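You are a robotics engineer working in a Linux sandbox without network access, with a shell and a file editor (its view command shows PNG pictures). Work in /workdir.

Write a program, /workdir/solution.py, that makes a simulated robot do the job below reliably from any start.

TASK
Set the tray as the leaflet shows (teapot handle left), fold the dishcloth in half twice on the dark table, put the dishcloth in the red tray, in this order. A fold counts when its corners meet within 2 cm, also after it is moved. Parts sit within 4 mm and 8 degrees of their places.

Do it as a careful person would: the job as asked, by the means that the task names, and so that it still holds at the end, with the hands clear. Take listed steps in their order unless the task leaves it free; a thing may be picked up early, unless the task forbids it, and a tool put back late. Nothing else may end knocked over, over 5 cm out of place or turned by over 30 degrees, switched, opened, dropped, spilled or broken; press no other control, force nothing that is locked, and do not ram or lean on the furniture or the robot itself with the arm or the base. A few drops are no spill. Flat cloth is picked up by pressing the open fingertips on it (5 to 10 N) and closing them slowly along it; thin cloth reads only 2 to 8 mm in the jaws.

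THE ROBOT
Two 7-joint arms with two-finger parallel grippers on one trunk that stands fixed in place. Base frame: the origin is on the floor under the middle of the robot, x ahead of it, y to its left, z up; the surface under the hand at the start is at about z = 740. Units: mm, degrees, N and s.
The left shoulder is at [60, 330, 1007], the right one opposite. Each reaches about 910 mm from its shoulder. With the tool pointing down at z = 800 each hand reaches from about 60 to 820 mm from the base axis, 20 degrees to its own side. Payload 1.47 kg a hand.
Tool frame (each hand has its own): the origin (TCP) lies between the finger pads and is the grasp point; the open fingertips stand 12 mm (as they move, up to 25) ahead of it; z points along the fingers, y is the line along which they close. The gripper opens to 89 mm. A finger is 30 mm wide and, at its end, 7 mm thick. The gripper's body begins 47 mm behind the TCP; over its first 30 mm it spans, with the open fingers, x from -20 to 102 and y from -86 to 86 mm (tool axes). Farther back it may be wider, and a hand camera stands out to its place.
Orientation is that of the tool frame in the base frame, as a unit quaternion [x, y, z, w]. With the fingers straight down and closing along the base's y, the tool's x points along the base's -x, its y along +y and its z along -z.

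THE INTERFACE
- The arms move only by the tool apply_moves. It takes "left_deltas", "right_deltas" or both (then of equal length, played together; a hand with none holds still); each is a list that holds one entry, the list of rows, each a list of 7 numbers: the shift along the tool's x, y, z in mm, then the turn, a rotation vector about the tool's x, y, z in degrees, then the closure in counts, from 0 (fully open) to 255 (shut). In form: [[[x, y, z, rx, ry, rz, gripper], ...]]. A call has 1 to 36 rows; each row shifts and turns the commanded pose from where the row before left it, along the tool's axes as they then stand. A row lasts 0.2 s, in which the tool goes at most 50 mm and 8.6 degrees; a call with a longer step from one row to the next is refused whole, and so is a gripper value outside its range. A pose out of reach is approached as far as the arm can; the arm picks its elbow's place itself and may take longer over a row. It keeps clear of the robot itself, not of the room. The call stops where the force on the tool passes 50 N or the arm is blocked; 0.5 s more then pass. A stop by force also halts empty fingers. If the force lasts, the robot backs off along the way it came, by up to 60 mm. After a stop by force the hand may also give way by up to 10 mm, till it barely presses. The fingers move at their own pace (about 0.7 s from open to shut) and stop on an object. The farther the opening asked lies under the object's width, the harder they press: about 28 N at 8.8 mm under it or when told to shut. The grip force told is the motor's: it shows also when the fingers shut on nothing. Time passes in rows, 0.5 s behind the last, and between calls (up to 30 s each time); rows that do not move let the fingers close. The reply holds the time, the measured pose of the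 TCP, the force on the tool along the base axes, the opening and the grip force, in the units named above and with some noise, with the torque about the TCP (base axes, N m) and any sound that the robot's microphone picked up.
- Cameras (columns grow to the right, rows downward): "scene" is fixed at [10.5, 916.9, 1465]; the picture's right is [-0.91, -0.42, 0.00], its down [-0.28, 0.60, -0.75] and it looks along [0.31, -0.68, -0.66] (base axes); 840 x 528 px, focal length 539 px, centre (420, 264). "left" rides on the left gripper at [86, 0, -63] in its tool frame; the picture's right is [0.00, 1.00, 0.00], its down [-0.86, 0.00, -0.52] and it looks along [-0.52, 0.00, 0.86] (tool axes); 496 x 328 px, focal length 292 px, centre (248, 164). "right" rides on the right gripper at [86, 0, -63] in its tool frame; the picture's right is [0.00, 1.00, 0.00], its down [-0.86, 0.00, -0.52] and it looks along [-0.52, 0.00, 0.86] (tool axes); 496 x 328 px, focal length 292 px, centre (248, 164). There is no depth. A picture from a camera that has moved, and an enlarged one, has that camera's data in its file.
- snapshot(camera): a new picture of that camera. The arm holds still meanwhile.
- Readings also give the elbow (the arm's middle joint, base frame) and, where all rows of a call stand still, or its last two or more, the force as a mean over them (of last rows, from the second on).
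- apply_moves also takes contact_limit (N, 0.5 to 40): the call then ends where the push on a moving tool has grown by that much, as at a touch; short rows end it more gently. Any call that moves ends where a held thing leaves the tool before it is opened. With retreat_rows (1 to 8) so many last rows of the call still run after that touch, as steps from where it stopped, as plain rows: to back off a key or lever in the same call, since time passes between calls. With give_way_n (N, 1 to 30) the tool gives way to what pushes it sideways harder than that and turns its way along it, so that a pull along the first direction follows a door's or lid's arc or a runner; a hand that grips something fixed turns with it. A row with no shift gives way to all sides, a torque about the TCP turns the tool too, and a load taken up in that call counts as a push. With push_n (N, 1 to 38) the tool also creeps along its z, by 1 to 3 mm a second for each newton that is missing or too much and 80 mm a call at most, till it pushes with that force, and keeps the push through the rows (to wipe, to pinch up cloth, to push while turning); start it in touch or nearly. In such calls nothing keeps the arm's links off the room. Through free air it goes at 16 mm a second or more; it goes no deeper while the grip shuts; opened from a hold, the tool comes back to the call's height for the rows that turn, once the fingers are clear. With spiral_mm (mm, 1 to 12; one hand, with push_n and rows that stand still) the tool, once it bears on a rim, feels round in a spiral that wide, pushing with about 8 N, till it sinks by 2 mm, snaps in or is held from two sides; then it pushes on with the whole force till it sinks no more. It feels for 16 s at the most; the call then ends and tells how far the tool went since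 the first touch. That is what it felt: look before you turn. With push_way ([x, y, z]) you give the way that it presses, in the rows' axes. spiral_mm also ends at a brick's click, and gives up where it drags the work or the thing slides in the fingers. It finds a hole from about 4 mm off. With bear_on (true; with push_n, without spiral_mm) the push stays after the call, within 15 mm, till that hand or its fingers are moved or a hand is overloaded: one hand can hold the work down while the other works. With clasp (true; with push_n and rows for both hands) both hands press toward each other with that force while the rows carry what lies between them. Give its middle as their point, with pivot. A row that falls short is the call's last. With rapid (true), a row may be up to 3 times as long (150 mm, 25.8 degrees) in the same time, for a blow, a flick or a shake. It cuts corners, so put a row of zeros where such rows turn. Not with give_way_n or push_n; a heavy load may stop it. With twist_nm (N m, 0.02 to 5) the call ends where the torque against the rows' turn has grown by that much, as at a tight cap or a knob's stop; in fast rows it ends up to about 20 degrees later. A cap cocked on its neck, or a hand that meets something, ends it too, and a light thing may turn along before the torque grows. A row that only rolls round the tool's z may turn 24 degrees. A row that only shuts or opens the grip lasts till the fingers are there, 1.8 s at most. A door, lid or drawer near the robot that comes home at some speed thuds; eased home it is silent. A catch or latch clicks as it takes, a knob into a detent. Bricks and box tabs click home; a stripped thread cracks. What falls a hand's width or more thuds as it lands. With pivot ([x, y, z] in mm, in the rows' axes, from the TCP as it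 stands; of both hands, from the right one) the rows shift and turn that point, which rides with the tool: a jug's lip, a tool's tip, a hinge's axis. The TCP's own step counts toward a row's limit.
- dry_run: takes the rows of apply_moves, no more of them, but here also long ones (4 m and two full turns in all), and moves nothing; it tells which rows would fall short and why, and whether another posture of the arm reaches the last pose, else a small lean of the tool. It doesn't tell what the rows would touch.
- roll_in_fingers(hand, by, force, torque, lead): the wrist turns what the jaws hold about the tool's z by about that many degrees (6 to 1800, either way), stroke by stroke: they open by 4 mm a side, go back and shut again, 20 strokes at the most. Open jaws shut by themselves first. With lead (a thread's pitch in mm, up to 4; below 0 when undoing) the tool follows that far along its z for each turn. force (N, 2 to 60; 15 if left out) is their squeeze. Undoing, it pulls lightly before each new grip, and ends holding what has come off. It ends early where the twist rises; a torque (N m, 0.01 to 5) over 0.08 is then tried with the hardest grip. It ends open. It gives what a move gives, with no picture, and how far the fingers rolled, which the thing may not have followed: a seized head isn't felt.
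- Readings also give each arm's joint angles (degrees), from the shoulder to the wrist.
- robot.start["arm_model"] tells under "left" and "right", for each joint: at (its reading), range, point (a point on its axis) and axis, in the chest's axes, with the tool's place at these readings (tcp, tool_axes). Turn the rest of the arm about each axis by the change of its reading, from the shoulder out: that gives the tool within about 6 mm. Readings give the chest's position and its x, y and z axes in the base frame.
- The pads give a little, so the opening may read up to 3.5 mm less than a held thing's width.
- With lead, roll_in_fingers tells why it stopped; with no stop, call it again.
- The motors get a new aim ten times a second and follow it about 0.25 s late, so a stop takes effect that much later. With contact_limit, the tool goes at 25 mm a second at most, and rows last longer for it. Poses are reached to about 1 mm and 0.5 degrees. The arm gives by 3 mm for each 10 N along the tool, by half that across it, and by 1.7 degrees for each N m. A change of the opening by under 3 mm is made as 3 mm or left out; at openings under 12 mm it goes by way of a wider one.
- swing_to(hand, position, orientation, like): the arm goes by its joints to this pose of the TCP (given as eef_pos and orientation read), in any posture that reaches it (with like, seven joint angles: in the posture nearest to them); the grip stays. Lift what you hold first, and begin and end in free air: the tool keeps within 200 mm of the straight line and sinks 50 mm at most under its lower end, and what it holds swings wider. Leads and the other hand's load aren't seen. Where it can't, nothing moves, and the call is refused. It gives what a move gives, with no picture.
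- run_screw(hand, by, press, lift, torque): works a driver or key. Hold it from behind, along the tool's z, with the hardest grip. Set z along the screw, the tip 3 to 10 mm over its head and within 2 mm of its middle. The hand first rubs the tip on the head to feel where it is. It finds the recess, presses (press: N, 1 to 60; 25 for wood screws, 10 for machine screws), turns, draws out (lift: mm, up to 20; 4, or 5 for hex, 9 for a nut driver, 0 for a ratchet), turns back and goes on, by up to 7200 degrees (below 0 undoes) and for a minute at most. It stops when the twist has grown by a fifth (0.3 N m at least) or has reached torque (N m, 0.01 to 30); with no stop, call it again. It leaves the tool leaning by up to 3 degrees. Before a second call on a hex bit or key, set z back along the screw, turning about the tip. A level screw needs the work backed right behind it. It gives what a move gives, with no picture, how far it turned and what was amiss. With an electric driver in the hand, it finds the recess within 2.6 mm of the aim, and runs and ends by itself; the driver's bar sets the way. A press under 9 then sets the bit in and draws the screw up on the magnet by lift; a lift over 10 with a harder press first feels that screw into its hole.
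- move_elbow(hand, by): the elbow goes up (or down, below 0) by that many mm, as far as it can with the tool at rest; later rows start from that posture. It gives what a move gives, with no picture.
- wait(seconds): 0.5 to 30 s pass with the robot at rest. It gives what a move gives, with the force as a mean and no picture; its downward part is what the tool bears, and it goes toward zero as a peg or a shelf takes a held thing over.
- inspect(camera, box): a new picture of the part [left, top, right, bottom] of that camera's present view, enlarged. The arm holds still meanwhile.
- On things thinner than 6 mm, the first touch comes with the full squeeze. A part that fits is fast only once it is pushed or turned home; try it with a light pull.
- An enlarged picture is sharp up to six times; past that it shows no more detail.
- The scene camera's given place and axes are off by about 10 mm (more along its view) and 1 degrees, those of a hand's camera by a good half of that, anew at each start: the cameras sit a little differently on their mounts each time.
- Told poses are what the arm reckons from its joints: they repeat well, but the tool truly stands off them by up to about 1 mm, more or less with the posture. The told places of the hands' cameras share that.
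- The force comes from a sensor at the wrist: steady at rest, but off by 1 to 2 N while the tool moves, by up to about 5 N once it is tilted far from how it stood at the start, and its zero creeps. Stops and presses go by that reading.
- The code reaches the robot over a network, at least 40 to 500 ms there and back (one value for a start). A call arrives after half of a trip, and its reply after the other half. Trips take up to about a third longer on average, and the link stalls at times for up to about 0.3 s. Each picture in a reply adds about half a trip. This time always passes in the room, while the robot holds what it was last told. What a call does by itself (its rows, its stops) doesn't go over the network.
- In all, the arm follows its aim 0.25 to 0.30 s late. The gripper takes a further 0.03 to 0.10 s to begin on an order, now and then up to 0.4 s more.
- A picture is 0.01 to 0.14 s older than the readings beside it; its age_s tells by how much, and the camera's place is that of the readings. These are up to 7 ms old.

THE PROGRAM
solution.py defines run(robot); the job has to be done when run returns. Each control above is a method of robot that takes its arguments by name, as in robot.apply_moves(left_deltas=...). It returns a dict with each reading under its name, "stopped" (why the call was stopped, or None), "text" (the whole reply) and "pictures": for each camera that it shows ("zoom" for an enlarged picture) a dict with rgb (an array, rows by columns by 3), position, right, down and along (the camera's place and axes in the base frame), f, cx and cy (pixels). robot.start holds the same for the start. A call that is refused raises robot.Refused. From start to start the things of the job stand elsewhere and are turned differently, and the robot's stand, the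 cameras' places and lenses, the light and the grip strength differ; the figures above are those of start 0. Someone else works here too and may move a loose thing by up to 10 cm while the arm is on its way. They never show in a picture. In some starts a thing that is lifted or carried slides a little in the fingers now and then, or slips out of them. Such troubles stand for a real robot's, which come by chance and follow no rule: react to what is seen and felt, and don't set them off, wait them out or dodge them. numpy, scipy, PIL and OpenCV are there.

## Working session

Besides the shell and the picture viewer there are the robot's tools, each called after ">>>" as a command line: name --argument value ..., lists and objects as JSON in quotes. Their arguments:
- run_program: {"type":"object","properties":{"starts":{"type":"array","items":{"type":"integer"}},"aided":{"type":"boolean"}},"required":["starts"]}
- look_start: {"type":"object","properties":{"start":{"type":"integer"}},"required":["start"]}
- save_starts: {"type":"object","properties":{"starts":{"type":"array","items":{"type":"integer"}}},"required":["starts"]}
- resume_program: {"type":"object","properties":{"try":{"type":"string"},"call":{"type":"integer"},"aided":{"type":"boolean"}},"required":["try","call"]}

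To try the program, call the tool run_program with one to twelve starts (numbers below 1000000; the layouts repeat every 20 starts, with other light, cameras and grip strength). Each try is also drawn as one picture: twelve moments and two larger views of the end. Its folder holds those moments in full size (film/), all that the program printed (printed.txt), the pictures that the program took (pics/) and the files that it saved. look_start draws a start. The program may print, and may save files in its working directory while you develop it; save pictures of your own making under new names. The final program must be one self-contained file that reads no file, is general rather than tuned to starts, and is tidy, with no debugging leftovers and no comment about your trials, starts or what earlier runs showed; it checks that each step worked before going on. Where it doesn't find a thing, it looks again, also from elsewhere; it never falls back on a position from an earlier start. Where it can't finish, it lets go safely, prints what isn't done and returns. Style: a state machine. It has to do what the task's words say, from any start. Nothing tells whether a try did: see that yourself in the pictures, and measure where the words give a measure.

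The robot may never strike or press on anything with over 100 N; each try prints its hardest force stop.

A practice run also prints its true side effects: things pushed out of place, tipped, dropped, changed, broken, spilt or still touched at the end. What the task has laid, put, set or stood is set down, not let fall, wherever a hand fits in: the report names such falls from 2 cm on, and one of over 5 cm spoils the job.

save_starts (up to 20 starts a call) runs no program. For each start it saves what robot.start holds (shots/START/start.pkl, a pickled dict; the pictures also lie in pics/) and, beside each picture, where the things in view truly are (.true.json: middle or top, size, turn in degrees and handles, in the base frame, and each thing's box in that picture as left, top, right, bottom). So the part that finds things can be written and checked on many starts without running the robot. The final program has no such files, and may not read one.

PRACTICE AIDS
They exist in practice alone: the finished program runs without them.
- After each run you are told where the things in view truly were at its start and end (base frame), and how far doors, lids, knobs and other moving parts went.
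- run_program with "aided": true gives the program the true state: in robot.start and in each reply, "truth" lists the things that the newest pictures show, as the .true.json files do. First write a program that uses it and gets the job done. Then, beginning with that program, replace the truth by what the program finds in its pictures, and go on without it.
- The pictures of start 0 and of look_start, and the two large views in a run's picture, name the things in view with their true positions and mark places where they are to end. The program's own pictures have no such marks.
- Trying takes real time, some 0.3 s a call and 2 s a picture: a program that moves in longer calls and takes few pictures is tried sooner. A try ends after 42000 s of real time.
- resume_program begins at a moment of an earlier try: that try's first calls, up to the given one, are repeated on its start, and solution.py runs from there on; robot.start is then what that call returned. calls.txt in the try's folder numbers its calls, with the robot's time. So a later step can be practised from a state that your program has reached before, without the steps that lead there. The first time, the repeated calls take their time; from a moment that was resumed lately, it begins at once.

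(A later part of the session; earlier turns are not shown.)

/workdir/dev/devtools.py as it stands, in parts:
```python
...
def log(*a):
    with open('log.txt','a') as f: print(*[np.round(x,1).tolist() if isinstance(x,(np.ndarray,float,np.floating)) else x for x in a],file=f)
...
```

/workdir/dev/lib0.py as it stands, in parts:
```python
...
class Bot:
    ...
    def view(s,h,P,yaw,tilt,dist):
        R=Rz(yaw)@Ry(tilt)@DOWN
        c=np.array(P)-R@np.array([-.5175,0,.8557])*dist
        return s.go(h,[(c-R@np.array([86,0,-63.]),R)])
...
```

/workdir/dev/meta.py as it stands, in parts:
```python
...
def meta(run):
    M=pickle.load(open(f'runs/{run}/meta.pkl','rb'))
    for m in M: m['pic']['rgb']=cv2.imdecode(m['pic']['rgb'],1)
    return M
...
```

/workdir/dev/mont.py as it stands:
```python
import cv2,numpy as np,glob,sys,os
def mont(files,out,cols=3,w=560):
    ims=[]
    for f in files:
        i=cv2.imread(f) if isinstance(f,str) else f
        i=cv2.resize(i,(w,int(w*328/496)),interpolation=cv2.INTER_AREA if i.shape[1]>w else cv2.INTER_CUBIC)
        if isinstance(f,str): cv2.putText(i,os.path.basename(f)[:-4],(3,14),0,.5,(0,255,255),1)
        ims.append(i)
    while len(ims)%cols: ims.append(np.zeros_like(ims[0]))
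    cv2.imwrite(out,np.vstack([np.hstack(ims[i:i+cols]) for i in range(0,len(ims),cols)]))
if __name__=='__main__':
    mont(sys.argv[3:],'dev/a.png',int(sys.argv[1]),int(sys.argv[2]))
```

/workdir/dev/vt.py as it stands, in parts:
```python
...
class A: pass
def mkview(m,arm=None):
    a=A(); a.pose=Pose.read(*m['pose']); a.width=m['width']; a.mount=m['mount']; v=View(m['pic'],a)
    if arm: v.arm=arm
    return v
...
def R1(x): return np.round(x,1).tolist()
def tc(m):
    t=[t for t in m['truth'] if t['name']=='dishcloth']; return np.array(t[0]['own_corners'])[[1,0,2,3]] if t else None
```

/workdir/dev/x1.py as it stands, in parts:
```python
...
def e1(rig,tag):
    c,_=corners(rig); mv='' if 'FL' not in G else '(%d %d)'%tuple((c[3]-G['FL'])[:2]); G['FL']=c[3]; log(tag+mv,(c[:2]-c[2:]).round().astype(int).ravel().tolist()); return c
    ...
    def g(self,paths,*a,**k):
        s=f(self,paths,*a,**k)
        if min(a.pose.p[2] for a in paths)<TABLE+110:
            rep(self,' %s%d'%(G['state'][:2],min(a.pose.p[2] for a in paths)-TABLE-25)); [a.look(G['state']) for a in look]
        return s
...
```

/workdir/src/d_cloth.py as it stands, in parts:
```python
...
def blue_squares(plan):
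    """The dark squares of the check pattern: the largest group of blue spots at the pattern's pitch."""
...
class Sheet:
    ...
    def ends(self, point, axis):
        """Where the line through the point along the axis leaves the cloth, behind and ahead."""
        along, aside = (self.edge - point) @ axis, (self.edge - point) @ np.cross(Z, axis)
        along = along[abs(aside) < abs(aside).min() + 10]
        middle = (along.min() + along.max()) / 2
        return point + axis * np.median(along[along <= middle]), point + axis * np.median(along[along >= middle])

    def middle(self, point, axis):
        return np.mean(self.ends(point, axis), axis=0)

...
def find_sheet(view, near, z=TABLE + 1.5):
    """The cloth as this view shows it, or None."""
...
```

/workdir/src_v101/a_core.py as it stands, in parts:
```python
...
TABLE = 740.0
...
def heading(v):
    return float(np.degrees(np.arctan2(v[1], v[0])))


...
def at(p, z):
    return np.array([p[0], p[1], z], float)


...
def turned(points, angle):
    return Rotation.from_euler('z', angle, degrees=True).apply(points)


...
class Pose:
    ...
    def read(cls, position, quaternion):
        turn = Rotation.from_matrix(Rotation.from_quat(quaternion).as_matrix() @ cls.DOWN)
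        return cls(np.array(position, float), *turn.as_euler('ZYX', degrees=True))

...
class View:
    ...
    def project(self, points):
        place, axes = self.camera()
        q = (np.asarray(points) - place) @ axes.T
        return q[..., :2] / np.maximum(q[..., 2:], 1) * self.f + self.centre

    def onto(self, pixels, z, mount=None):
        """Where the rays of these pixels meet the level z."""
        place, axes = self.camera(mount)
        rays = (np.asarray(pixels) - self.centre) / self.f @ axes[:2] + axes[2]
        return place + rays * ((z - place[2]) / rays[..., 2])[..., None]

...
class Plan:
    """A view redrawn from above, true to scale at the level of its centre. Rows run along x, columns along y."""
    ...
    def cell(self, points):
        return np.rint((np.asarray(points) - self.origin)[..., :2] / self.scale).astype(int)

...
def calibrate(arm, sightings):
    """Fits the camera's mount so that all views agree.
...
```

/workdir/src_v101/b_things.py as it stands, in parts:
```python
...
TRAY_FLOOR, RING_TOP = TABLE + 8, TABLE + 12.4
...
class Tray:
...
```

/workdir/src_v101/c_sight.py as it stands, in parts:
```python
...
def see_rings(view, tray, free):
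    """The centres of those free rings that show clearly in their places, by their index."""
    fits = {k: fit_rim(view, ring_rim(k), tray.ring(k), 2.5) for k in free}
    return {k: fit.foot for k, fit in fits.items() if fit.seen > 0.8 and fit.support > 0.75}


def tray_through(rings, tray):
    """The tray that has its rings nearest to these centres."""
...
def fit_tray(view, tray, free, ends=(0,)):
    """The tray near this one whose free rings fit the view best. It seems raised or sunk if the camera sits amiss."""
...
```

View /workdir/dev/a.png

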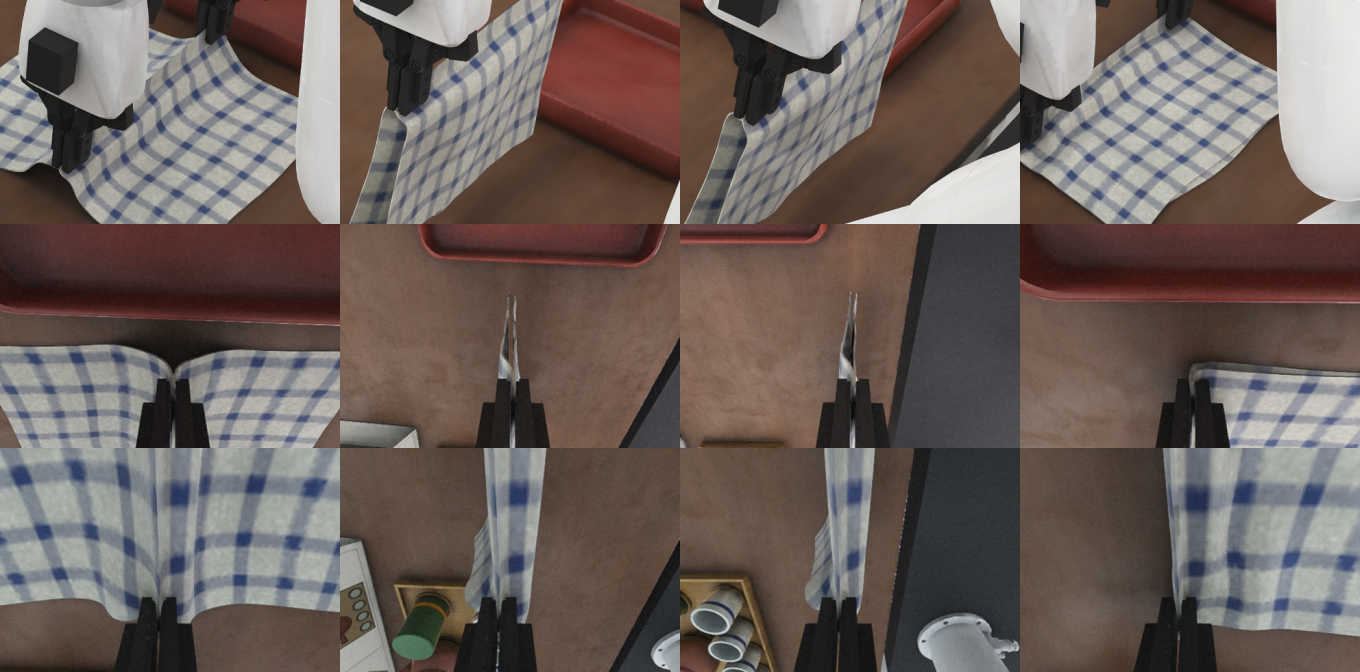

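```bash
cd /workdir; cat dev/vt.py dev/meta.py; cat > dev/m1.py <<'E'
exec(open('dev/vt.py').read())
import glob
for d in sorted(glob.glob('runs/1[0-9][0-9]_start*')):
    if 'TEA' not in open(d+'/log.txt').read(): continue
    M=meta(d[5:]); I=[k for k,m in enumerate(M) if m['label'].startswith('confirm') and m['arm']=='right']
    if not I: continue
    i=I[0]-1; c=tc(M[i]); s=find_sheet(mkview(M[i]),c.mean(0))
    H=[s.middle(end+s.y*w,s.x) for end,w in zip(s.ends(s.centre,s.y),(22,-22))]; a=heading(c[2]+c[3]-c[0]-c[1])
    print(d[5:8],d[14:],[turned(h-(c[k]+c[k+2])/2,-a)[:2].round(1).tolist() for k,h in enumerate(H)],s.size.round(),round(s.turn-a,1),M[i]['mount'].round(1)[:3])
E
python3 dev/m1.py
```

```text
import sys,time; sys.path.insert(0,'dev')
for f in ('a_core','b_things','c_sight','d_cloth'): exec(open(f'src/{f}.py').read())
from meta import meta
KINDS={'clay teapot':TEAPOT,'tea strainer':STRAINER,'teapot lid':TEAPOT_LID,'green tea caddy':CADDY,'caddy lid':CADDY_LID,'tasting cup':CUP}
class A: pass
def mkview(m,arm=None):
    a=A(); a.pose=Pose.read(*m['pose']); a.width=m['width']; a.mount=m['mount']; v=View(m['pic'],a)
    if arm: v.arm=arm
    return v
def tfoot(t):
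    f=at(t['centre'],t['foot_top_z'][0]); return f+turned([12.8,26.7,0],t['yaw']) if t['name']=='clay teapot' else f
def R1(x): return np.round(x,1).tolist()
def tc(m):
    t=[t for t in m['truth'] if t['name']=='dishcloth']; return np.array(t[0]['own_corners'])[[1,0,2,3]] if t else None
import sys,pickle,cv2,numpy as np; sys.path.insert(0,'dev')
from mont import mont
def meta(run):
    M=pickle.load(open(f'runs/{run}/meta.pkl','rb'))
    for m in M: m['pic']['rgb']=cv2.imdecode(m['pic']['rgb'],1)
    return M
if __name__=='__main__':
    M=meta(sys.argv[1]); ims=[]
    for i in eval(sys.argv[4]):
        im=M[i]['pic']['rgb'][:,:,::-1].copy(); cv2.putText(im,f"{i} {M[i]['label']}",(3,16),0,.6,(0,255,255),1); ims.append(im)
    mont(ims,'dev/a.png',int(sys.argv[2]),int(sys.argv[3]))
100 155 [[0.0, 17.1], [4.3, -28.4]] [351. 279.] -0.4 [-2.9 -4.3 20.5]
100 157 [[-0.2, 14.1], [2.0, -28.0]] [361. 279.] 0.1 [-2.3  3.5  1.5]
100 161 [[-0.3, 14.5], [3.6, -27.6]] [355. 282.] -0.1 [1.2 2.9 1.6]
100 162 [[3.7, 13.0], [2.7, -28.7]] [355. 282.] 0.7 [ 6.7 -0.9 15. ]
100 163 [[0.5, 14.1], [3.0, -29.0]] [355. 282.] 0.1 [ 1.9 -1.8  2.9]
100 164 [[0.2, 14.6], [4.3, -25.5]] [357. 283.] -0.5 [ 2.8 -2.8  6.6]
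100 165 [[-0.5, 12.3], [4.1, -27.4]] [358. 285.] -0.7 [ 4.1  4.8 -6.9]
100 166 [[0.8, 12.8], [1.1, -28.0]] [356. 283.] 0.4 [-2.9  5.   0.8]
101 155 [[1.6, 16.1], [2.5, -28.1]] [353. 281.] 0.4 [-2.7 -3.8 18.8]
101 162 [[5.7, 11.9], [0.7, -28.7]] [356. 283.] 1.6 [ 6.6 -0.5 13.1]
101 163 [[0.8, 14.3], [2.5, -29.6]] [354. 281.] 0.2 [ 2.3 -2.   4. ]
101 167 [[-0.9, 13.3], [3.1, -25.8]] [358. 286.] -0.4 [-2.2  2.9 -0.5]
101 168 [[0.4, 19.9], [4.1, -28.0]] [341. 271.] 0.0 [ 3.6  3.4 11.5]
101 169 [[0.0, 15.7], [2.9, -26.7]] [356. 282.] -0.1 [ 2.4  0.9 -4.3]
101 170 [[2.4, 11.5], [-1.9, -26.7]] [361. 288.] 1.7 [1.5 1.4 3.1]
101 171 [[-0.0, 16.0], [2.4, -27.8]] [353. 281.] -0.0 [-3.8  3.   9.2]
122 180 [[0.5, 14.0], [2.4, -26.7]] [358. 285.] 0.1 [ 1.2  3.3 -0.4]
122 181 [[1.0, 17.7], [3.1, -26.6]] [345. 274.] 0.5 [ 0.  -0.5 -3.5]
122 182 [[0.7, 13.3], [1.7, -27.6]] [356. 284.] 0.1 [ 3.3 -0.6  5. ]
122 183 [[2.6, 12.0], [-0.0, -28.0]] [359. 286.] 1.3 [4.4 0.  4.8]
122 184 [[0.7, 13.5], [2.3, -26.5]] [355. 283.] 0.2 [-1.4 -3.2 -1.2]
122 185 [[0.2, 15.4], [2.6, -27.2]] [354. 281.] -0.1 [ 0.3 -0.6 -1.6]
122 186 [[-0.7, 15.7], [3.5, -26.7]] [354. 282.] -0.5 [3.2 3.8 6.3]
122 187 [[0.9, 15.7], [3.9, -28.7]] [352. 281.] -0.2 [-3.5  3.4  1.8]
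132 188 [[0.4, 19.8], [2.8, -26.9]] [343. 272.] 0.4 [-5.5  2.3 -1.7]
132 189 [[2.0, 13.3], [1.3, -27.6]] [356. 283.] 0.8 [-4.3  1.   1.7]
132 190 [[-1.5, 14.6], [4.2, -23.8]] [361. 287.] -0.8 [ 0.7 -4.3 -1.1]
132 191 [[0.6, 13.6], [0.8, -26.5]] [358. 285.] 0.5 [  6.5   2.8 -12.4]
132 192 [[1.6, 19.4], [3.9, -28.1]] [341. 272.] 0.4 [-3.   2.5 -1.9]
132 193 [[1.5, 14.8], [3.3, -28.1]] [353. 281.] 0.3 [-1.6 -2.4 -4.5]
132 194 [[1.5, 14.7], [1.7, -28.5]] [353. 281.] 0.3 [-0.6  0.3 -0.8]
132 195 [[1.1, 13.9], [2.7, -27.6]] [356. 284.] 0.3 [-4.1 -1.7 -8.7]
132 196 [[0.4, 15.5], [2.8, -26.7]] [357. 283.] -0.2 [ 4.4  1.5 -4.5]
132 197 [[-1.2, 15.7], [-0.7, -29.8]] [359. 275.] 0.6 [  0.3   3.8 -10.7]
132 198 [[-0.1, 14.5], [2.9, -26.6]] [357. 284.] -0.2 [-2.4 -2.2  5. ]
132 199 [[-0.2, 13.8], [2.6, -27.6]] [356. 283.] -0.3 [ -6.5  -1.5 -12.9]
```

```bash
cd /workdir; cat > dev/m2.py <<'E'
exec(open('dev/vt.py').read())
import glob
O=[]
for d in sorted(glob.glob('runs/1[0-9][0-9]_start*')):
    if 'TEA' not in open(d+'/log.txt').read(): continue
    M=meta(d[5:]); I=[k for k,m in enumerate(M) if m['label'].startswith('confirm') and m['arm']=='right']
    if not I: continue
    i=I[0]-1; c=tc(M[i]); a=heading(c[2]+c[3]-c[0]-c[1])
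    J=[k for k in range(i+1) if M[k]['arm']=='right'][:5]; arm=A(); arm.mount=M[i]['mount'].copy(); V=[mkview(M[k],arm) for k in J]; c0=tc(M[J[1]]).mean(0)
    def ev():
        s=find_sheet(mkview(M[i],arm),c.mean(0)); H=[s.middle(end+s.y*w,s.x) for end,w in zip(s.ends(s.centre,s.y),(22,-22))]
        return np.ravel([turned(h-(c[k]+c[k+2])/2,-a)[:2] for k,h in enumerate(H)])
    e0=ev(); S=[blue_squares(Plan(v,at(c0,741.5),330)) for v in V]; sg=[]
    for v,s in zip(V,S):
        if len(s): g=cdist(s,S[2]); ok=g.min(1)<11; sg.append((v,g.argmin(1)[ok],v.project(s[ok]),741.5))
    calibrate(arm,sg); e1=ev(); O.append(np.r_[e0,e1])
    if d[14:] in('190','191','197','170','162','183'): print(d[5:8],d[14:],e0.round(1),e1.round(1),[R1(v.told_place[:2].round(-1)) for v in V][1:])
O=np.array(O); print(O.mean(0).round(1),O.std(0).round(2))
E
python3 dev/m2.py
```

```text
100 162 [  3.7  13.    2.7 -28.7] [  2.2  13.    3.2 -27.6] [[500.0, -240.0], [520.0, -240.0], [560.0, -240.0], [500.0, -510.0]]
101 162 [  5.7  11.9   0.7 -28.7] [  2.7  14.    3.7 -27.7] [[500.0, -240.0], [520.0, -240.0], [560.0, -240.0], [500.0, -510.0]]
101 170 [  2.4  11.5  -1.9 -26.7] [  0.7  15.5   1.8 -29.3] [[420.0, -40.0], [440.0, -40.0], [490.0, -100.0], [420.0, -310.0]]
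122 183 [  2.6  12.   -0.  -28. ] [  0.6  15.    3.  -28.1] [[500.0, -190.0], [520.0, -190.0], [560.0, -190.0], [500.0, -460.0]]
132 190 [ -1.5  14.6   4.2 -23.8] [  0.7  15.4   2.6 -25.8] [[420.0, -30.0], [430.0, -30.0], [480.0, -90.0], [410.0, -300.0]]
132 191 [  0.6  13.6   0.8 -26.5] [  0.   15.    2.  -27.4] [[480.0, -90.0], [500.0, -90.0], [540.0, -140.0], [470.0, -360.0]]
132 197 [ -1.2  15.7  -0.7 -29.8] [ -1.9  15.6  -0.2 -28.7] [[430.0, -130.0], [450.0, -120.0], [490.0, -120.0], [430.0, -390.0]]
[  0.7  14.8   2.5 -27.5   0.6  15.1   2.7 -27.6] [1.34 2.03 1.39 1.15 0.71 1.65 0.73 0.92]
```

```bash
cd /workdir; python3 - <<'E'
s=open('dev/m2.py').read()
s=s.replace("    if d[14:] in","""    s=find_sheet(mkview(M[i],arm),c.mean(0)); H=[s.middle(end+s.y*w,s.x) for end,w in zip(s.ends(s.centre,s.y),(22,-22))]; P=[]
    for h in H:
        q=turned(s.squares-h,-s.turn); k=np.linalg.norm(q-[-8,0,0],axis=1).argmin(); P+=[q[k,0],q[k,1]]
    print(d[14:],np.round(P,1),len(s.squares),turned(s.squares.mean(0)-np.mean(H,0),-s.turn)[:2].round(1),s.size.round())
    if d[5:8]=='132' and d[14:] in('197','191'):
        v=mkview(M[i],arm); p=Plan(v,s.centre,220,.8); im=np.ascontiguousarray(p.rgb[...,::-1]).astype(np.uint8)
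        for q in p.cell(s.edge): im[q[0],q[1]]=(0,0,255)
        for q in p.cell(np.vstack([H,c])): cv2.circle(im,(int(q[1]),int(q[0])),3,(0,200,0),-1)
        IM.append(im[::-1,::-1]); cv2.imwrite('dev/a.png',np.hstack(IM))
    if 0 and d[14:] in""").replace("O=[]","O=[]; IM=[]").replace("runs/1[0-9][0-9]_start*","runs/1[023][02]_start*")
open('dev/m3.py','w').write(s)
E
python3 dev/m3.py
```

```text
155 [  1.4 -11.4   5.5   2. ] 99 [ 7.4 -1.6] [353. 282.]
157 [  0.8 -11.4   5.    1.8] 99 [ 7.8 -0.7] [358. 277.]
161 [  1.4 -11.5   5.6   1.7] 98 [ 8.9 -2.9] [354. 281.]
162 [  1.4 -10.4   5.6   1. ] 99 [ 7.4 -1.6] [356. 284.]
163 [  1.1 -11.4   5.3   1.7] 99 [ 7.2 -1.7] [354. 281.]
164 [  1.8 -11.2   6.1   0.3] 99 [ 7.7 -2.2] [356. 284.]
165 [  2.  -11.3   6.4   1.3] 99 [ 8.  -1.9] [355. 282.]
166 [  1.6 -10.7   5.9   0.5] 98 [ 9.1 -3.1] [356. 283.]
180 [  1.9 -11.2   5.8   1.1] 99 [ 7.6 -1.9] [355. 283.]
181 [  0.4 -15.3   4.    0.6] 99 [ 6.  -4.1] [343. 273.]
182 [  1.6 -10.6   5.6   1. ] 99 [ 7.5 -1.7] [356. 284.]
183 [  1.3 -11.4   5.8   1.5] 99 [ 7.5 -1.9] [355. 282.]
184 [  1.4 -10.3   5.9   0.8] 98 [ 9.  -2.9] [356. 283.]
185 [  1.9 -11.1   5.8   0.9] 98 [ 9.2 -3.1] [355. 282.]
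186 [  1.6 -11.4   5.7   1.7] 99 [ 7.4 -1.7] [355. 282.]
187 [  1.9 -10.6   5.9   1. ] 99 [ 7.6 -1.6] [356. 284.]
188 [  1.1 -15.4   4.3   1.4] 99 [ 6.4 -3.9] [342. 272.]
189 [  1.8 -11.4   5.9   0.9] 99 [ 7.6 -2.2] [355. 283.]
190 [  1.7 -10.9   5.9   1.2] 99 [ 7.6 -1.7] [356. 283.]
191 [  1.4 -11.3   5.8   1.4] 99 [ 7.5 -1.8] [355. 283.]
192 [  0.8 -15.2   4.5   1.2] 99 [ 6.4 -3.8] [343. 273.]
193 [  1.9 -11.1   5.8   1.1] 99 [ 7.6 -1.8] [355. 283.]
194 [  1.7 -10.9   6.1   1.1] 99 [ 7.7 -1.7] [354. 282.]
195 [  2.  -10.7   5.9   1.1] 99 [ 7.6 -1.6] [357. 284.]
196 [  1.6 -10.7   6.    1. ] 98 [ 9. -3.] [357. 284.]
197 [  1.2 -11.5   6.4   1.3] 98 [10.  -2.1] [359. 275.]
198 [  2.  -11.5   5.9   1.1] 99 [ 7.7 -2. ] [354. 282.]
199 [  1.7 -11.7   5.7   1.7] 99 [ 7.5 -1.8] [353. 281.]
[  0.6  14.8   2.6 -27.4   0.6  15.    2.7 -27.5] [1.07 1.85 1.25 1.15 0.68 1.65 0.76 0.89]
```

View /workdir/dev/a.png

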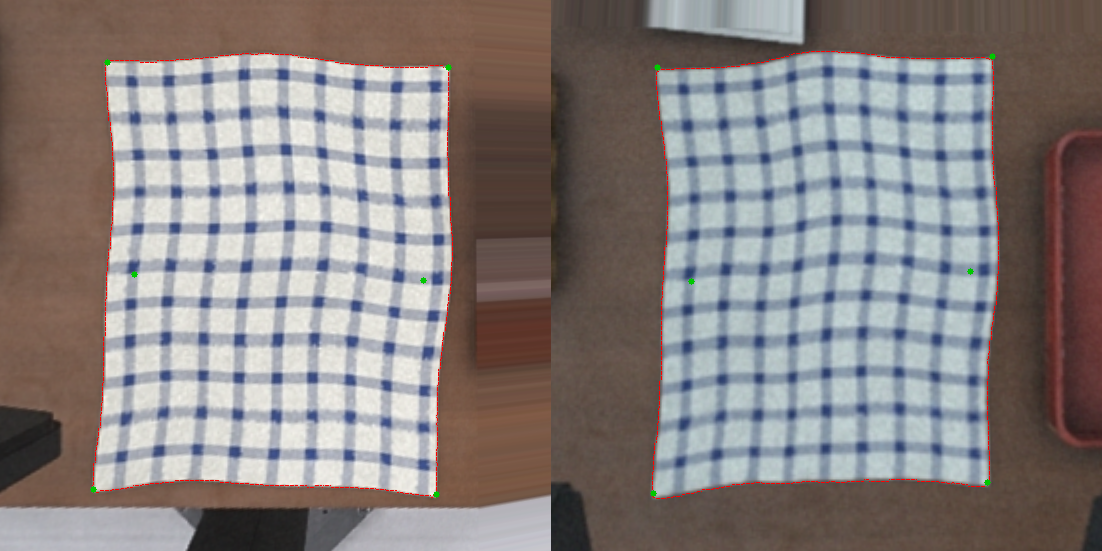

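```bash
cd /workdir; cat > dev/m4.py <<'E'
exec(open('dev/vt.py').read())
import glob
O=[]
for d in sorted(glob.glob('runs/1[0-9][0-9]_start*')):
    if 'TEA' not in open(d+'/log.txt').read(): continue
    M=meta(d[5:]); i=[k for k,m in enumerate(M) if m['mount'].any()][0]; T=[t for m in M[:i] for t in m['truth'] if t['name']=='bamboo tea tray'][0]; tt=Tray(at(T['centre'],TABLE),0)
    arm=A(); arm.mount=M[i]['mount'].copy(); arm.calibrated=True; V=[mkview(M[k],arm) for k in range(i-3,i+2)]; free=range(6); S=[]
    for v in V:
        r=see_rings(v,fit_tray(v,tt,free),free); S.append((v,np.array(list(r)),v.project(list(r.values())) if r else 0,RING_TOP))
    def ev(S):
        t=tray_through([ring for view,ids,px,z in S[:3] for ring in zip(ids,view.onto(px,z))],tt); return [*(t.centre-tt.centre)[:2],t.turn]
    e0=ev(S); calibrate(arm,[s for s in S[:4] if len(s[1])]); e1=ev(S); calibrate(arm,[s for s in S if len(s[1])]); O.append(e0+e1+ev(S)+[len(s[1]) for s in S[3:]])
O=np.array(O); np.set_printoptions(suppress=True,linewidth=150); print(O.mean(0).round(2),O.std(0).round(2),abs(O).max(0).round(2),sep='\n')
E
python3 dev/m4.py
```

```text
[-0.1   0.2  -0.01 -0.09  0.22 -0.05 -0.09  0.23  0.01  4.    4.  ]
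[0.39 0.62 0.37 0.36 0.62 0.1  0.36 0.62 0.06 0.   0.  ]
[1.11 1.56 1.45 0.98 1.56 0.25 1.01 1.58 0.13 4.   4.  ]
```

```bash
cd /workdir && wc -l src/*.py && cat src/f_fold.py
```

```text
  358 src/a_core.py
  195 src/b_things.py
  215 src/c_sight.py
  308 src/d_cloth.py
  365 src/e_tea.py
  322 src/f_fold.py
   30 src/g_run.py
 1793 total


# ---------------------------------------------------------------- folding the cloth

class ClothFolding:
    """The states in which both hands fold the dishcloth and lay it in the red tray. Each returns the next.

    The first fold hangs the cloth from its middle line and draws it out double, its open edge toward the robot.
    The second turns the right half over the left, so that all four corners lie at the near left.
    """

    HEM = 46.5              # how much of the edge is gathered for the second fold
    LANDING = 56.0          # how far beyond the fingers that edge comes to lie
    CREASE_AIMS = (-3, 8)   # where the raised crease's near and far ends show, from the middle, when they are right
    LEFT_REACH = (335, -312)    # the farthest spot at which the left hand can take an edge

    def __init__(self, rig, table, then):
        self.rig, self.left, self.right, self.table, self.then = rig, rig.left, rig.right, table, then
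        self.sheet = self.flat = self.hands = None
        self.folds, self.pulls, self.in_tray = 0, 0, False
        self.off_middle = 0.0   # how far toward its tight end the second crease is taken

    def look_at(self, target, distance, yaw):
        return look_at(self.right, at(target, TABLE), distance, yaw, self.table.hulls())

    def measure(self, near, distance, height, yaws=(180, 120, 240)):
        """Looks at the cloth, from elsewhere if need be, till a view shows all of it."""
        for farther, yaw in enumerate(yaws):
            view = self.look_at(near, distance + 50 * farther, yaw)
            sheet = view and find_sheet(view, near, TABLE + height)
            if sheet and sheet.whole:
                self.sheet = sheet
                return sheet
            near = sheet.centre if sheet else near
        raise Trouble('the dishcloth was not seen whole')

    def travel(self, arm, goal, width):
        travel(arm, goal, self.table.hulls(), width=width)

    def withdraw_left(self):
        pose = self.left.pose
        self.left.move(pose.raised_to(max(pose.p[2], TABLE + 120)).shifted([-15, 50, 0]),
                       Pose(np.array([max(pose.p[0], 360), max(pose.p[1] + 200, 180), TABLE + 220]), pose.yaw))

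    def check_leaflet(self):
        """Sees where the leaflet stands by now, since both hands are to work beside it."""
        with suppress(Trouble):
            self.table.locate_leaflet(self.left)
        self.left.go_to_rest()
        return self.find_cloth

    def find_cloth(self):
        tray = self.table.tray.centre
        for spot in ((450, tray[1] - 350), (450, tray[1] - 550), (620, tray[1] - 350), (400, tray[1] - 200)):
            view = self.look_at(spot, 500, 120)
            self.sheet = view and find_sheet(view, spot)
            if self.sheet:
                return self.find_red_tray if self.right.calibrated else self.fit_camera
        raise Trouble('the dishcloth was not found')

    def fit_camera(self):
        """Looks at the pattern from three sides, which shows how the camera sits on the hand."""
        near = self.sheet.centre
        views = [self.look_at(near + X * ahead, distance, yaw)
                 for ahead, distance, yaw in ((0, 440, 270), (20, 480, 180), (60, 440, 90))]
        sightings = [(view, find_sheet(view, near)) for view in views if view]
        sightings = [(view, sheet) for view, sheet in sightings if sheet]
        if len(sightings) > 1:
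            calibrate_on_cloth(self.right, *zip(*sightings))
        if not self.right.calibrated:
            raise Trouble("the dishcloth's pattern was not seen well")
        return self.find_red_tray

    def locate_red_tray(self):
        known, cloth = self.table.red_tray, self.sheet.centre
        for spot in (known.centre if known else cloth - Y * 270, cloth - Y * 330, cloth + [150, -270, 0]):
            view = self.look_at(spot, 430, 180)
            red = view and find_red_tray(view, spot)
            if red:
                self.table.red_tray = red
                return red
        raise Trouble('the red tray was not found')

    def find_red_tray(self):
        self.locate_red_tray()
        return self.assess

    def assess(self):
        """Tells from the cloth's size how far the folding has got."""
        sheet = self.measure(self.sheet.centre + X * 60, 440, 1.5, (90, 180, 270))
        if sheet.size.min() > 230 and (not self.flat or sheet.measures(self.flat.size, 35, 15)):
            if clearance(sheet.edge, self.table.leaflet.hull()) < 0 and self.pulls < 3:
                return self.free_cloth
            self.flat, self.folds = self.flat or sheet, 0
            return self.take_middle
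        if not self.flat:
            raise Trouble('the dishcloth does not lie open')
        if self.table.red_tray.holds(sheet.centre[None]):
            return self.check_in_tray
        return self.check_double if sheet.size[1] > 0.75 * self.flat.size[1] else self.check_stack

    def free_cloth(self):
        """Slides the cloth out from under the leaflet's foot, which the right hand keeps from coming along."""
        sheet, leaflet = self.sheet, self.table.leaflet
        away = -way(leaflet.turn)
        stop = Hold(leaflet.foot_near(sheet.centre) + away * 10, leaflet.turn + 180, 22)
        drag = Hands(self.rig, {self.left: Hold(sheet.ends(stop.p, away)[1] - away * 30, leaflet.turn)})
        self.pulls += 1
        self.travel(self.right, stop.pose(70, 0, away * 20), 0)
        self.right.must(stop.pose(4, 0, away * 20), stop.pose(4), pace=5, contact_limit=6)
        self.travel(self.left, drag.holds[self.left].pose(60, 70), 70)
        drag.must(lambda arm, hold: [hold.pose(4, 70)], pace=8, hold=1)
        drag.press(10, 5)
        drag.move(lambda arm, hold: [arm.pose.shifted(away * 30)], pace=4, hold=1, push_n=10, bear_on=True)
        drag.rise(60)
        self.withdraw_left()
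        self.right.move(stop.pose(70, 0, away * 30), pace=15)
        return self.assess

    def take_middle(self):
        """Pinches both ends of the middle line."""
        sheet = self.sheet
        right, left = (sheet.middle(end + sheet.y * inward, sheet.x) - sheet.x * 2
                       for end, inward in zip(sheet.ends(sheet.centre, sheet.y), (22, -22)))
        yaw = heading(left - right)
        self.hands = Hands(self.rig, {self.right: Hold(right, yaw), self.left: Hold(left, yaw)})
        for arm, hold in self.hands.holds.items():
            self.travel(arm, hold.pose(100, 46), 46)
        self.confirm_unmoved()
        self.hands.pinch(46)
        if not self.hands.have_cloth():
            raise Trouble('the fingers did not get hold of the dishcloth')
        return self.lay_double

    def confirm_unmoved(self):
        """Sees, from over the cloth, that its squares still are where they were measured."""
        squares = blue_squares(Plan(self.right.look(), self.sheet.centre, 220))
        gaps = np.linalg.norm(squares[:, None] - self.sheet.squares, axis=2)
        if not len(squares) or np.percentile(gaps.min(1), 70) > 8:
            raise Trouble('the dishcloth is not where it was')

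    def lay_double(self):
        """Lifts the cloth till both halves hang, and draws them out on the table beside the red tray."""
        hands, red, length = self.hands, self.table.red_tray, self.sheet.size[0] / 2 - 27
        half = apart(*(hold.p for hold in hands.holds.values())) / 2
        x = min(red.centre[0] - 85, self.LEFT_REACH[0]) + 140
        y = max(red.hull()[:, 1].max() + 44, self.LEFT_REACH[1]) + self.sheet.size[1] / 2
        hands.holds = {self.right: Hold(at((x, y - half), TABLE), 90), self.left: Hold(at((x, y + half), TABLE), 90)}
        run = X * (1.15 * length + 25)
        hands.must(lambda arm, hold: [arm.pose.raised_to(hold.pose(length + 15).p[2]), hold.pose(length + 15, 0, -run)],
                   pace=25, hold=4)
        hands.must(lambda arm, hold: [hold.pose(length - 15, 0, X * 40 - run), hold.pose(10)], pace=18, hold=1)
        hands.move(lambda arm, hold: [Step(width=25), Step(rows=2), arm.pose.shifted([25, 0, 12]),
                                      arm.pose.shifted([30, 0, 80])], pace=15)
        self.withdraw_left()
        self.sheet.centre = at((x - 70, y), TABLE)
        return self.check_double

    def check_double(self):
        """Halves that are out of line make the outline longer or wider than half the cloth."""
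        sheet = self.measure(self.sheet.centre, 340, 3)
        self.folds = int(sheet.measures(self.flat.size / [2, 1], (8, 30), (15, 22)))
        if not self.folds:
            raise Trouble("the first fold's corners do not meet")
        return self.take_edge

    def take_edge(self):
        """Grips the right edge, the right hand by the crease and the left by the loose corners."""
        sheet, hem = self.sheet, self.HEM
        near, far = sheet.ends(sheet.centre - sheet.y * 105, sheet.x)
        holds = {self.right: Hold(sheet.ends(far - sheet.x * 25, sheet.y)[0] + sheet.y * hem, sheet.turn + 180, -14),
                 self.left: Hold(sheet.ends(near + sheet.x * 28, sheet.y)[0] + sheet.y * hem, sheet.turn)}
        self.hands = grip = EdgeGrip(self.rig, holds, -sheet.y, hem + 7, 2)
        self.travel(self.right, grip.over(self.right, 100), grip.opening)
        self.travel(self.left, grip.over(self.left, 110).shifted(Y * 150), grip.opening)
        self.left.move(grip.over(self.left, 100))
        self.confirm_unmoved()
        grip.take()
        if grip.have_cloth() and self.left.width > 3.3:
            grip.must(lambda arm, hold: [hold.pose(25, 0, sheet.y * 15), hold.pose(48, 0, sheet.y * 45)], pace=12, hold=2)
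            if cloth_share(self.left.look(), holds[self.left].p - sheet.y * 12, holds[self.left].p + sheet.y * 85) < 0.1:
                return self.turn_over
            grip.move(lambda arm, hold: [hold.pose(25, 0, sheet.y * 15)], pace=12)
        grip.give_back()
        raise Trouble('the fingers did not get both plies of the dishcloth')

    def turn_over(self):
        """Carries the edge over the left half, which slides a little meanwhile.

        Each hand then creeps on till it sees that its end of the crease has rolled to the middle of the cloth.
        """
        sheet, hands, x, y = self.sheet, self.hands, self.sheet.x, self.sheet.y
        half = apart(*sheet.ends(sheet.centre, y)) / 2
        hands.holds = {arm: hold._replace(p=sheet.ends(hold.p, y)[1] - y * (self.LANDING + 22))
                       for arm, hold in hands.holds.items()}
        corners = {self.left: sheet.corner(-1, 1), self.right: sheet.corner(1, 1)}
        hands.must(lambda arm, hold: [hold.pose(48)], pace=12, hold=2)
        for _ in range(8):
            steps = []
            for arm, outward, aim in ((self.left, -x, self.CREASE_AIMS[0]), (self.right, x, self.CREASE_AIMS[1])):
                view = arm.look()
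                slide = corner_slide(view, corners[arm], outward, y)
                if slide is not None:
                    corners[arm] = corners[arm] + slide
                    hands.shift(x * (slide @ x) * (arm is self.left))
                short = (corners[arm] - hands.holds[arm].p) @ y - self.LANDING
                past = corner_slide(view, at(corners[arm] - y * half, TABLE + 8), outward, -y)
                wanted = short - 5 if past is None else 1.4 * (aim - past @ y)
                steps.append(np.clip(np.clip(wanted, short - 28, short + 8), 0, 12))
                hands.holds[arm] = hands.holds[arm].moved(y * steps[-1])
            hands.must(lambda arm, hold: [hold.pose(48)], pace=8, hold=2)
            if max(steps) < 2:
                break
        hands.shift(y * 10)
        hands.must(lambda arm, hold: [hold.pose(15)], pace=8, hold=1)
        return self.smooth

    def smooth(self):
        """Opens the jaws forward, brushes the gathered edge over with the trailing fingers and strokes it flat."""
        hands, x, y = self.hands, self.sheet.x, self.sheet.y
        corner = Hold(hands.holds[self.left].p + y * 20 + x * 10, self.sheet.turn + 90)
        hands.move(lambda arm, hold: [Step(hold.pose(15, w, y * (w - 4) / 2), w) for w in (14, 24, 35, 46)],
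                   pace=12, hold=2)
        hands.move(lambda arm, hold: [hold.pose(11, 46, y * 21), hold.pose(11, 46, y * 36),
                                      Step(hold.pose(13, 24, y * 50), 24, 5)], pace=6, hold=1)
        hands.shift(-y * 30)
        hands.stroke_flat(y)
        self.right.move(self.right.pose.shifted([40, -220, 120]))
        self.left.move(Step(corner.pose(50, 44), 44))
        Hands(self.rig, {self.left: corner}).knead()
        self.withdraw_left()
        self.sheet.centre = self.sheet.centre + y * self.sheet.size[1] / 4
        return self.check_stack

    def top_corner(self):
        """The corner of the stack's top ply, known by its pattern."""
        flat, sheet = self.flat, self.sheet
        margin = flat.corner(1, -1) - flat.last_square(1, -1)
        return sheet.last_square(-1, 1) - turned(margin, sheet.turn - flat.turn)

    def stagger(self):
        """The way from the top ply's corner to that of the whole stack."""
        return self.sheet.corner(-1, 1) - self.top_corner()

    def is_neat(self):
        return self.sheet.measures(self.flat.size / 2, 25, 26) and np.linalg.norm(self.stagger()) < 20

    def check_stack(self):
        self.measure(self.sheet.centre, 330, 9)
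        self.folds = 1 + self.is_neat()
        return self.take_stack

    def take_stack(self):
        """Takes the second crease by its faces. The jaws shut evenly on its loop, so that no ply is dragged."""
        sheet, arm = self.sheet, self.right
        self.locate_red_tray()
        crease = sheet.ends(sheet.centre + sheet.x * self.off_middle, sheet.y)[0]

        def step(depth, width, height):
            return Step(leaning(at(crease + sheet.y * depth, TABLE + height), width, sheet.turn + 180, 42), width)

        self.travel(arm, step(-14, 34, 80).pose, 34)
        self.confirm_unmoved()
        arm.must(step(-14, 34, 6), pace=15, hold=2)
        arm.move(step(-14, 34, -6), pace=1, contact_limit=3)
        level = arm.pose.p[2] - step(-14, 34, 0).pose.p[2] + 0.8
        arm.move(step(-14, 34, level), step(5, 15, level), step(20, 0, level), pace=3, hold=3)
        if arm.width < 2:
            self.off_middle = min(self.off_middle + 15, 45)
            raise Trouble('the fingers did not get hold of the folded dishcloth')
        return self.lay_in_tray

    def lay_in_tray(self):
        """Draws the stack over the tray's rim and sets its crease down by the far side."""
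        red, arm = self.table.red_tray, self.right

        def pose(behind, height, lean, width=0):
            point = red.centre + turned([self.off_middle, behind, height], red.turn)
            return leaning(point, width, red.turn + 180 + self.off_middle / 6, lean)

        arm.must(pose(190, 58, 42), pose(95, 62, 42), pose(20, 56, 42), pose(-45, 42, 30), pace=12, hold=1)
        arm.move(pose(-60, 22, 15), pose(-60, 12, 15), pace=5, contact_limit=8)
        arm.move(Step(arm.pose.shifted(pose(0, 0, 15, 25).p - pose(0, 0, 15).p), 25, 3),
                 pose(-73, 40, 15, 25), pose(-80, 80, 10, 25), pace=6, hold=1)
        self.sheet.centre = red.centre
        return self.knead

    def knead(self):
        """Ruffles the corners across the bend that the grip has left in them, which lays them flat."""
        sheet, red, arm = self.measure(self.sheet.centre, 330, 14), self.locate_red_tray(), self.right
        spot = turned(sheet.corner(-1, 1) + sheet.x * 38 - sheet.y * 28 - red.centre, -red.turn)
        hold = Hold(red.centre + turned(np.clip(spot, -64, 64), red.turn), sheet.turn + 90)
        self.travel(arm, hold.pose(50, 44), 44)
        Hands(self.rig, {arm: hold}).knead()
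        return self.check_in_tray

    def check_in_tray(self):
        sheet = self.measure(self.sheet.centre, 330, 14)
        self.in_tray = self.locate_red_tray().holds(sheet.edge)
        self.folds = min(self.folds, 1 + self.is_neat())
        return self.then

    def left_undone(self):
        steps = (("the first fold's corners do not meet", self.folds > 0),
                 ("the second fold's corners do not meet", self.folds > 1),
                 ('the dishcloth is not in the red tray', self.in_tray))
        return [lack for lack, done in steps if not done]

    def let_go(self):
        """Lowers cloth that is still held, opens the fingers and lifts both hands clear."""
        holding = [arm for arm in (self.left, self.right) if arm.asked < 1 < arm.width]
        if holding:
            self.rig.move({arm: [arm.pose.raised_to(TABLE + 40)] for arm in holding}, pace=5, contact_limit=8)
            self.rig.move({arm: [Step(width=40)] for arm in holding}, hold=3)
        self.rig.move({arm: [arm.pose.raised_to(max(arm.pose.p[2], TABLE + 140))] for arm in (self.left, self.right)}, pace=20)
        if self.left.pose.p[1] < 170:
            self.withdraw_left()

    def recover(self):
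        self.let_go()
        self.right.go_to_rest()
        return self.check_leaflet
```

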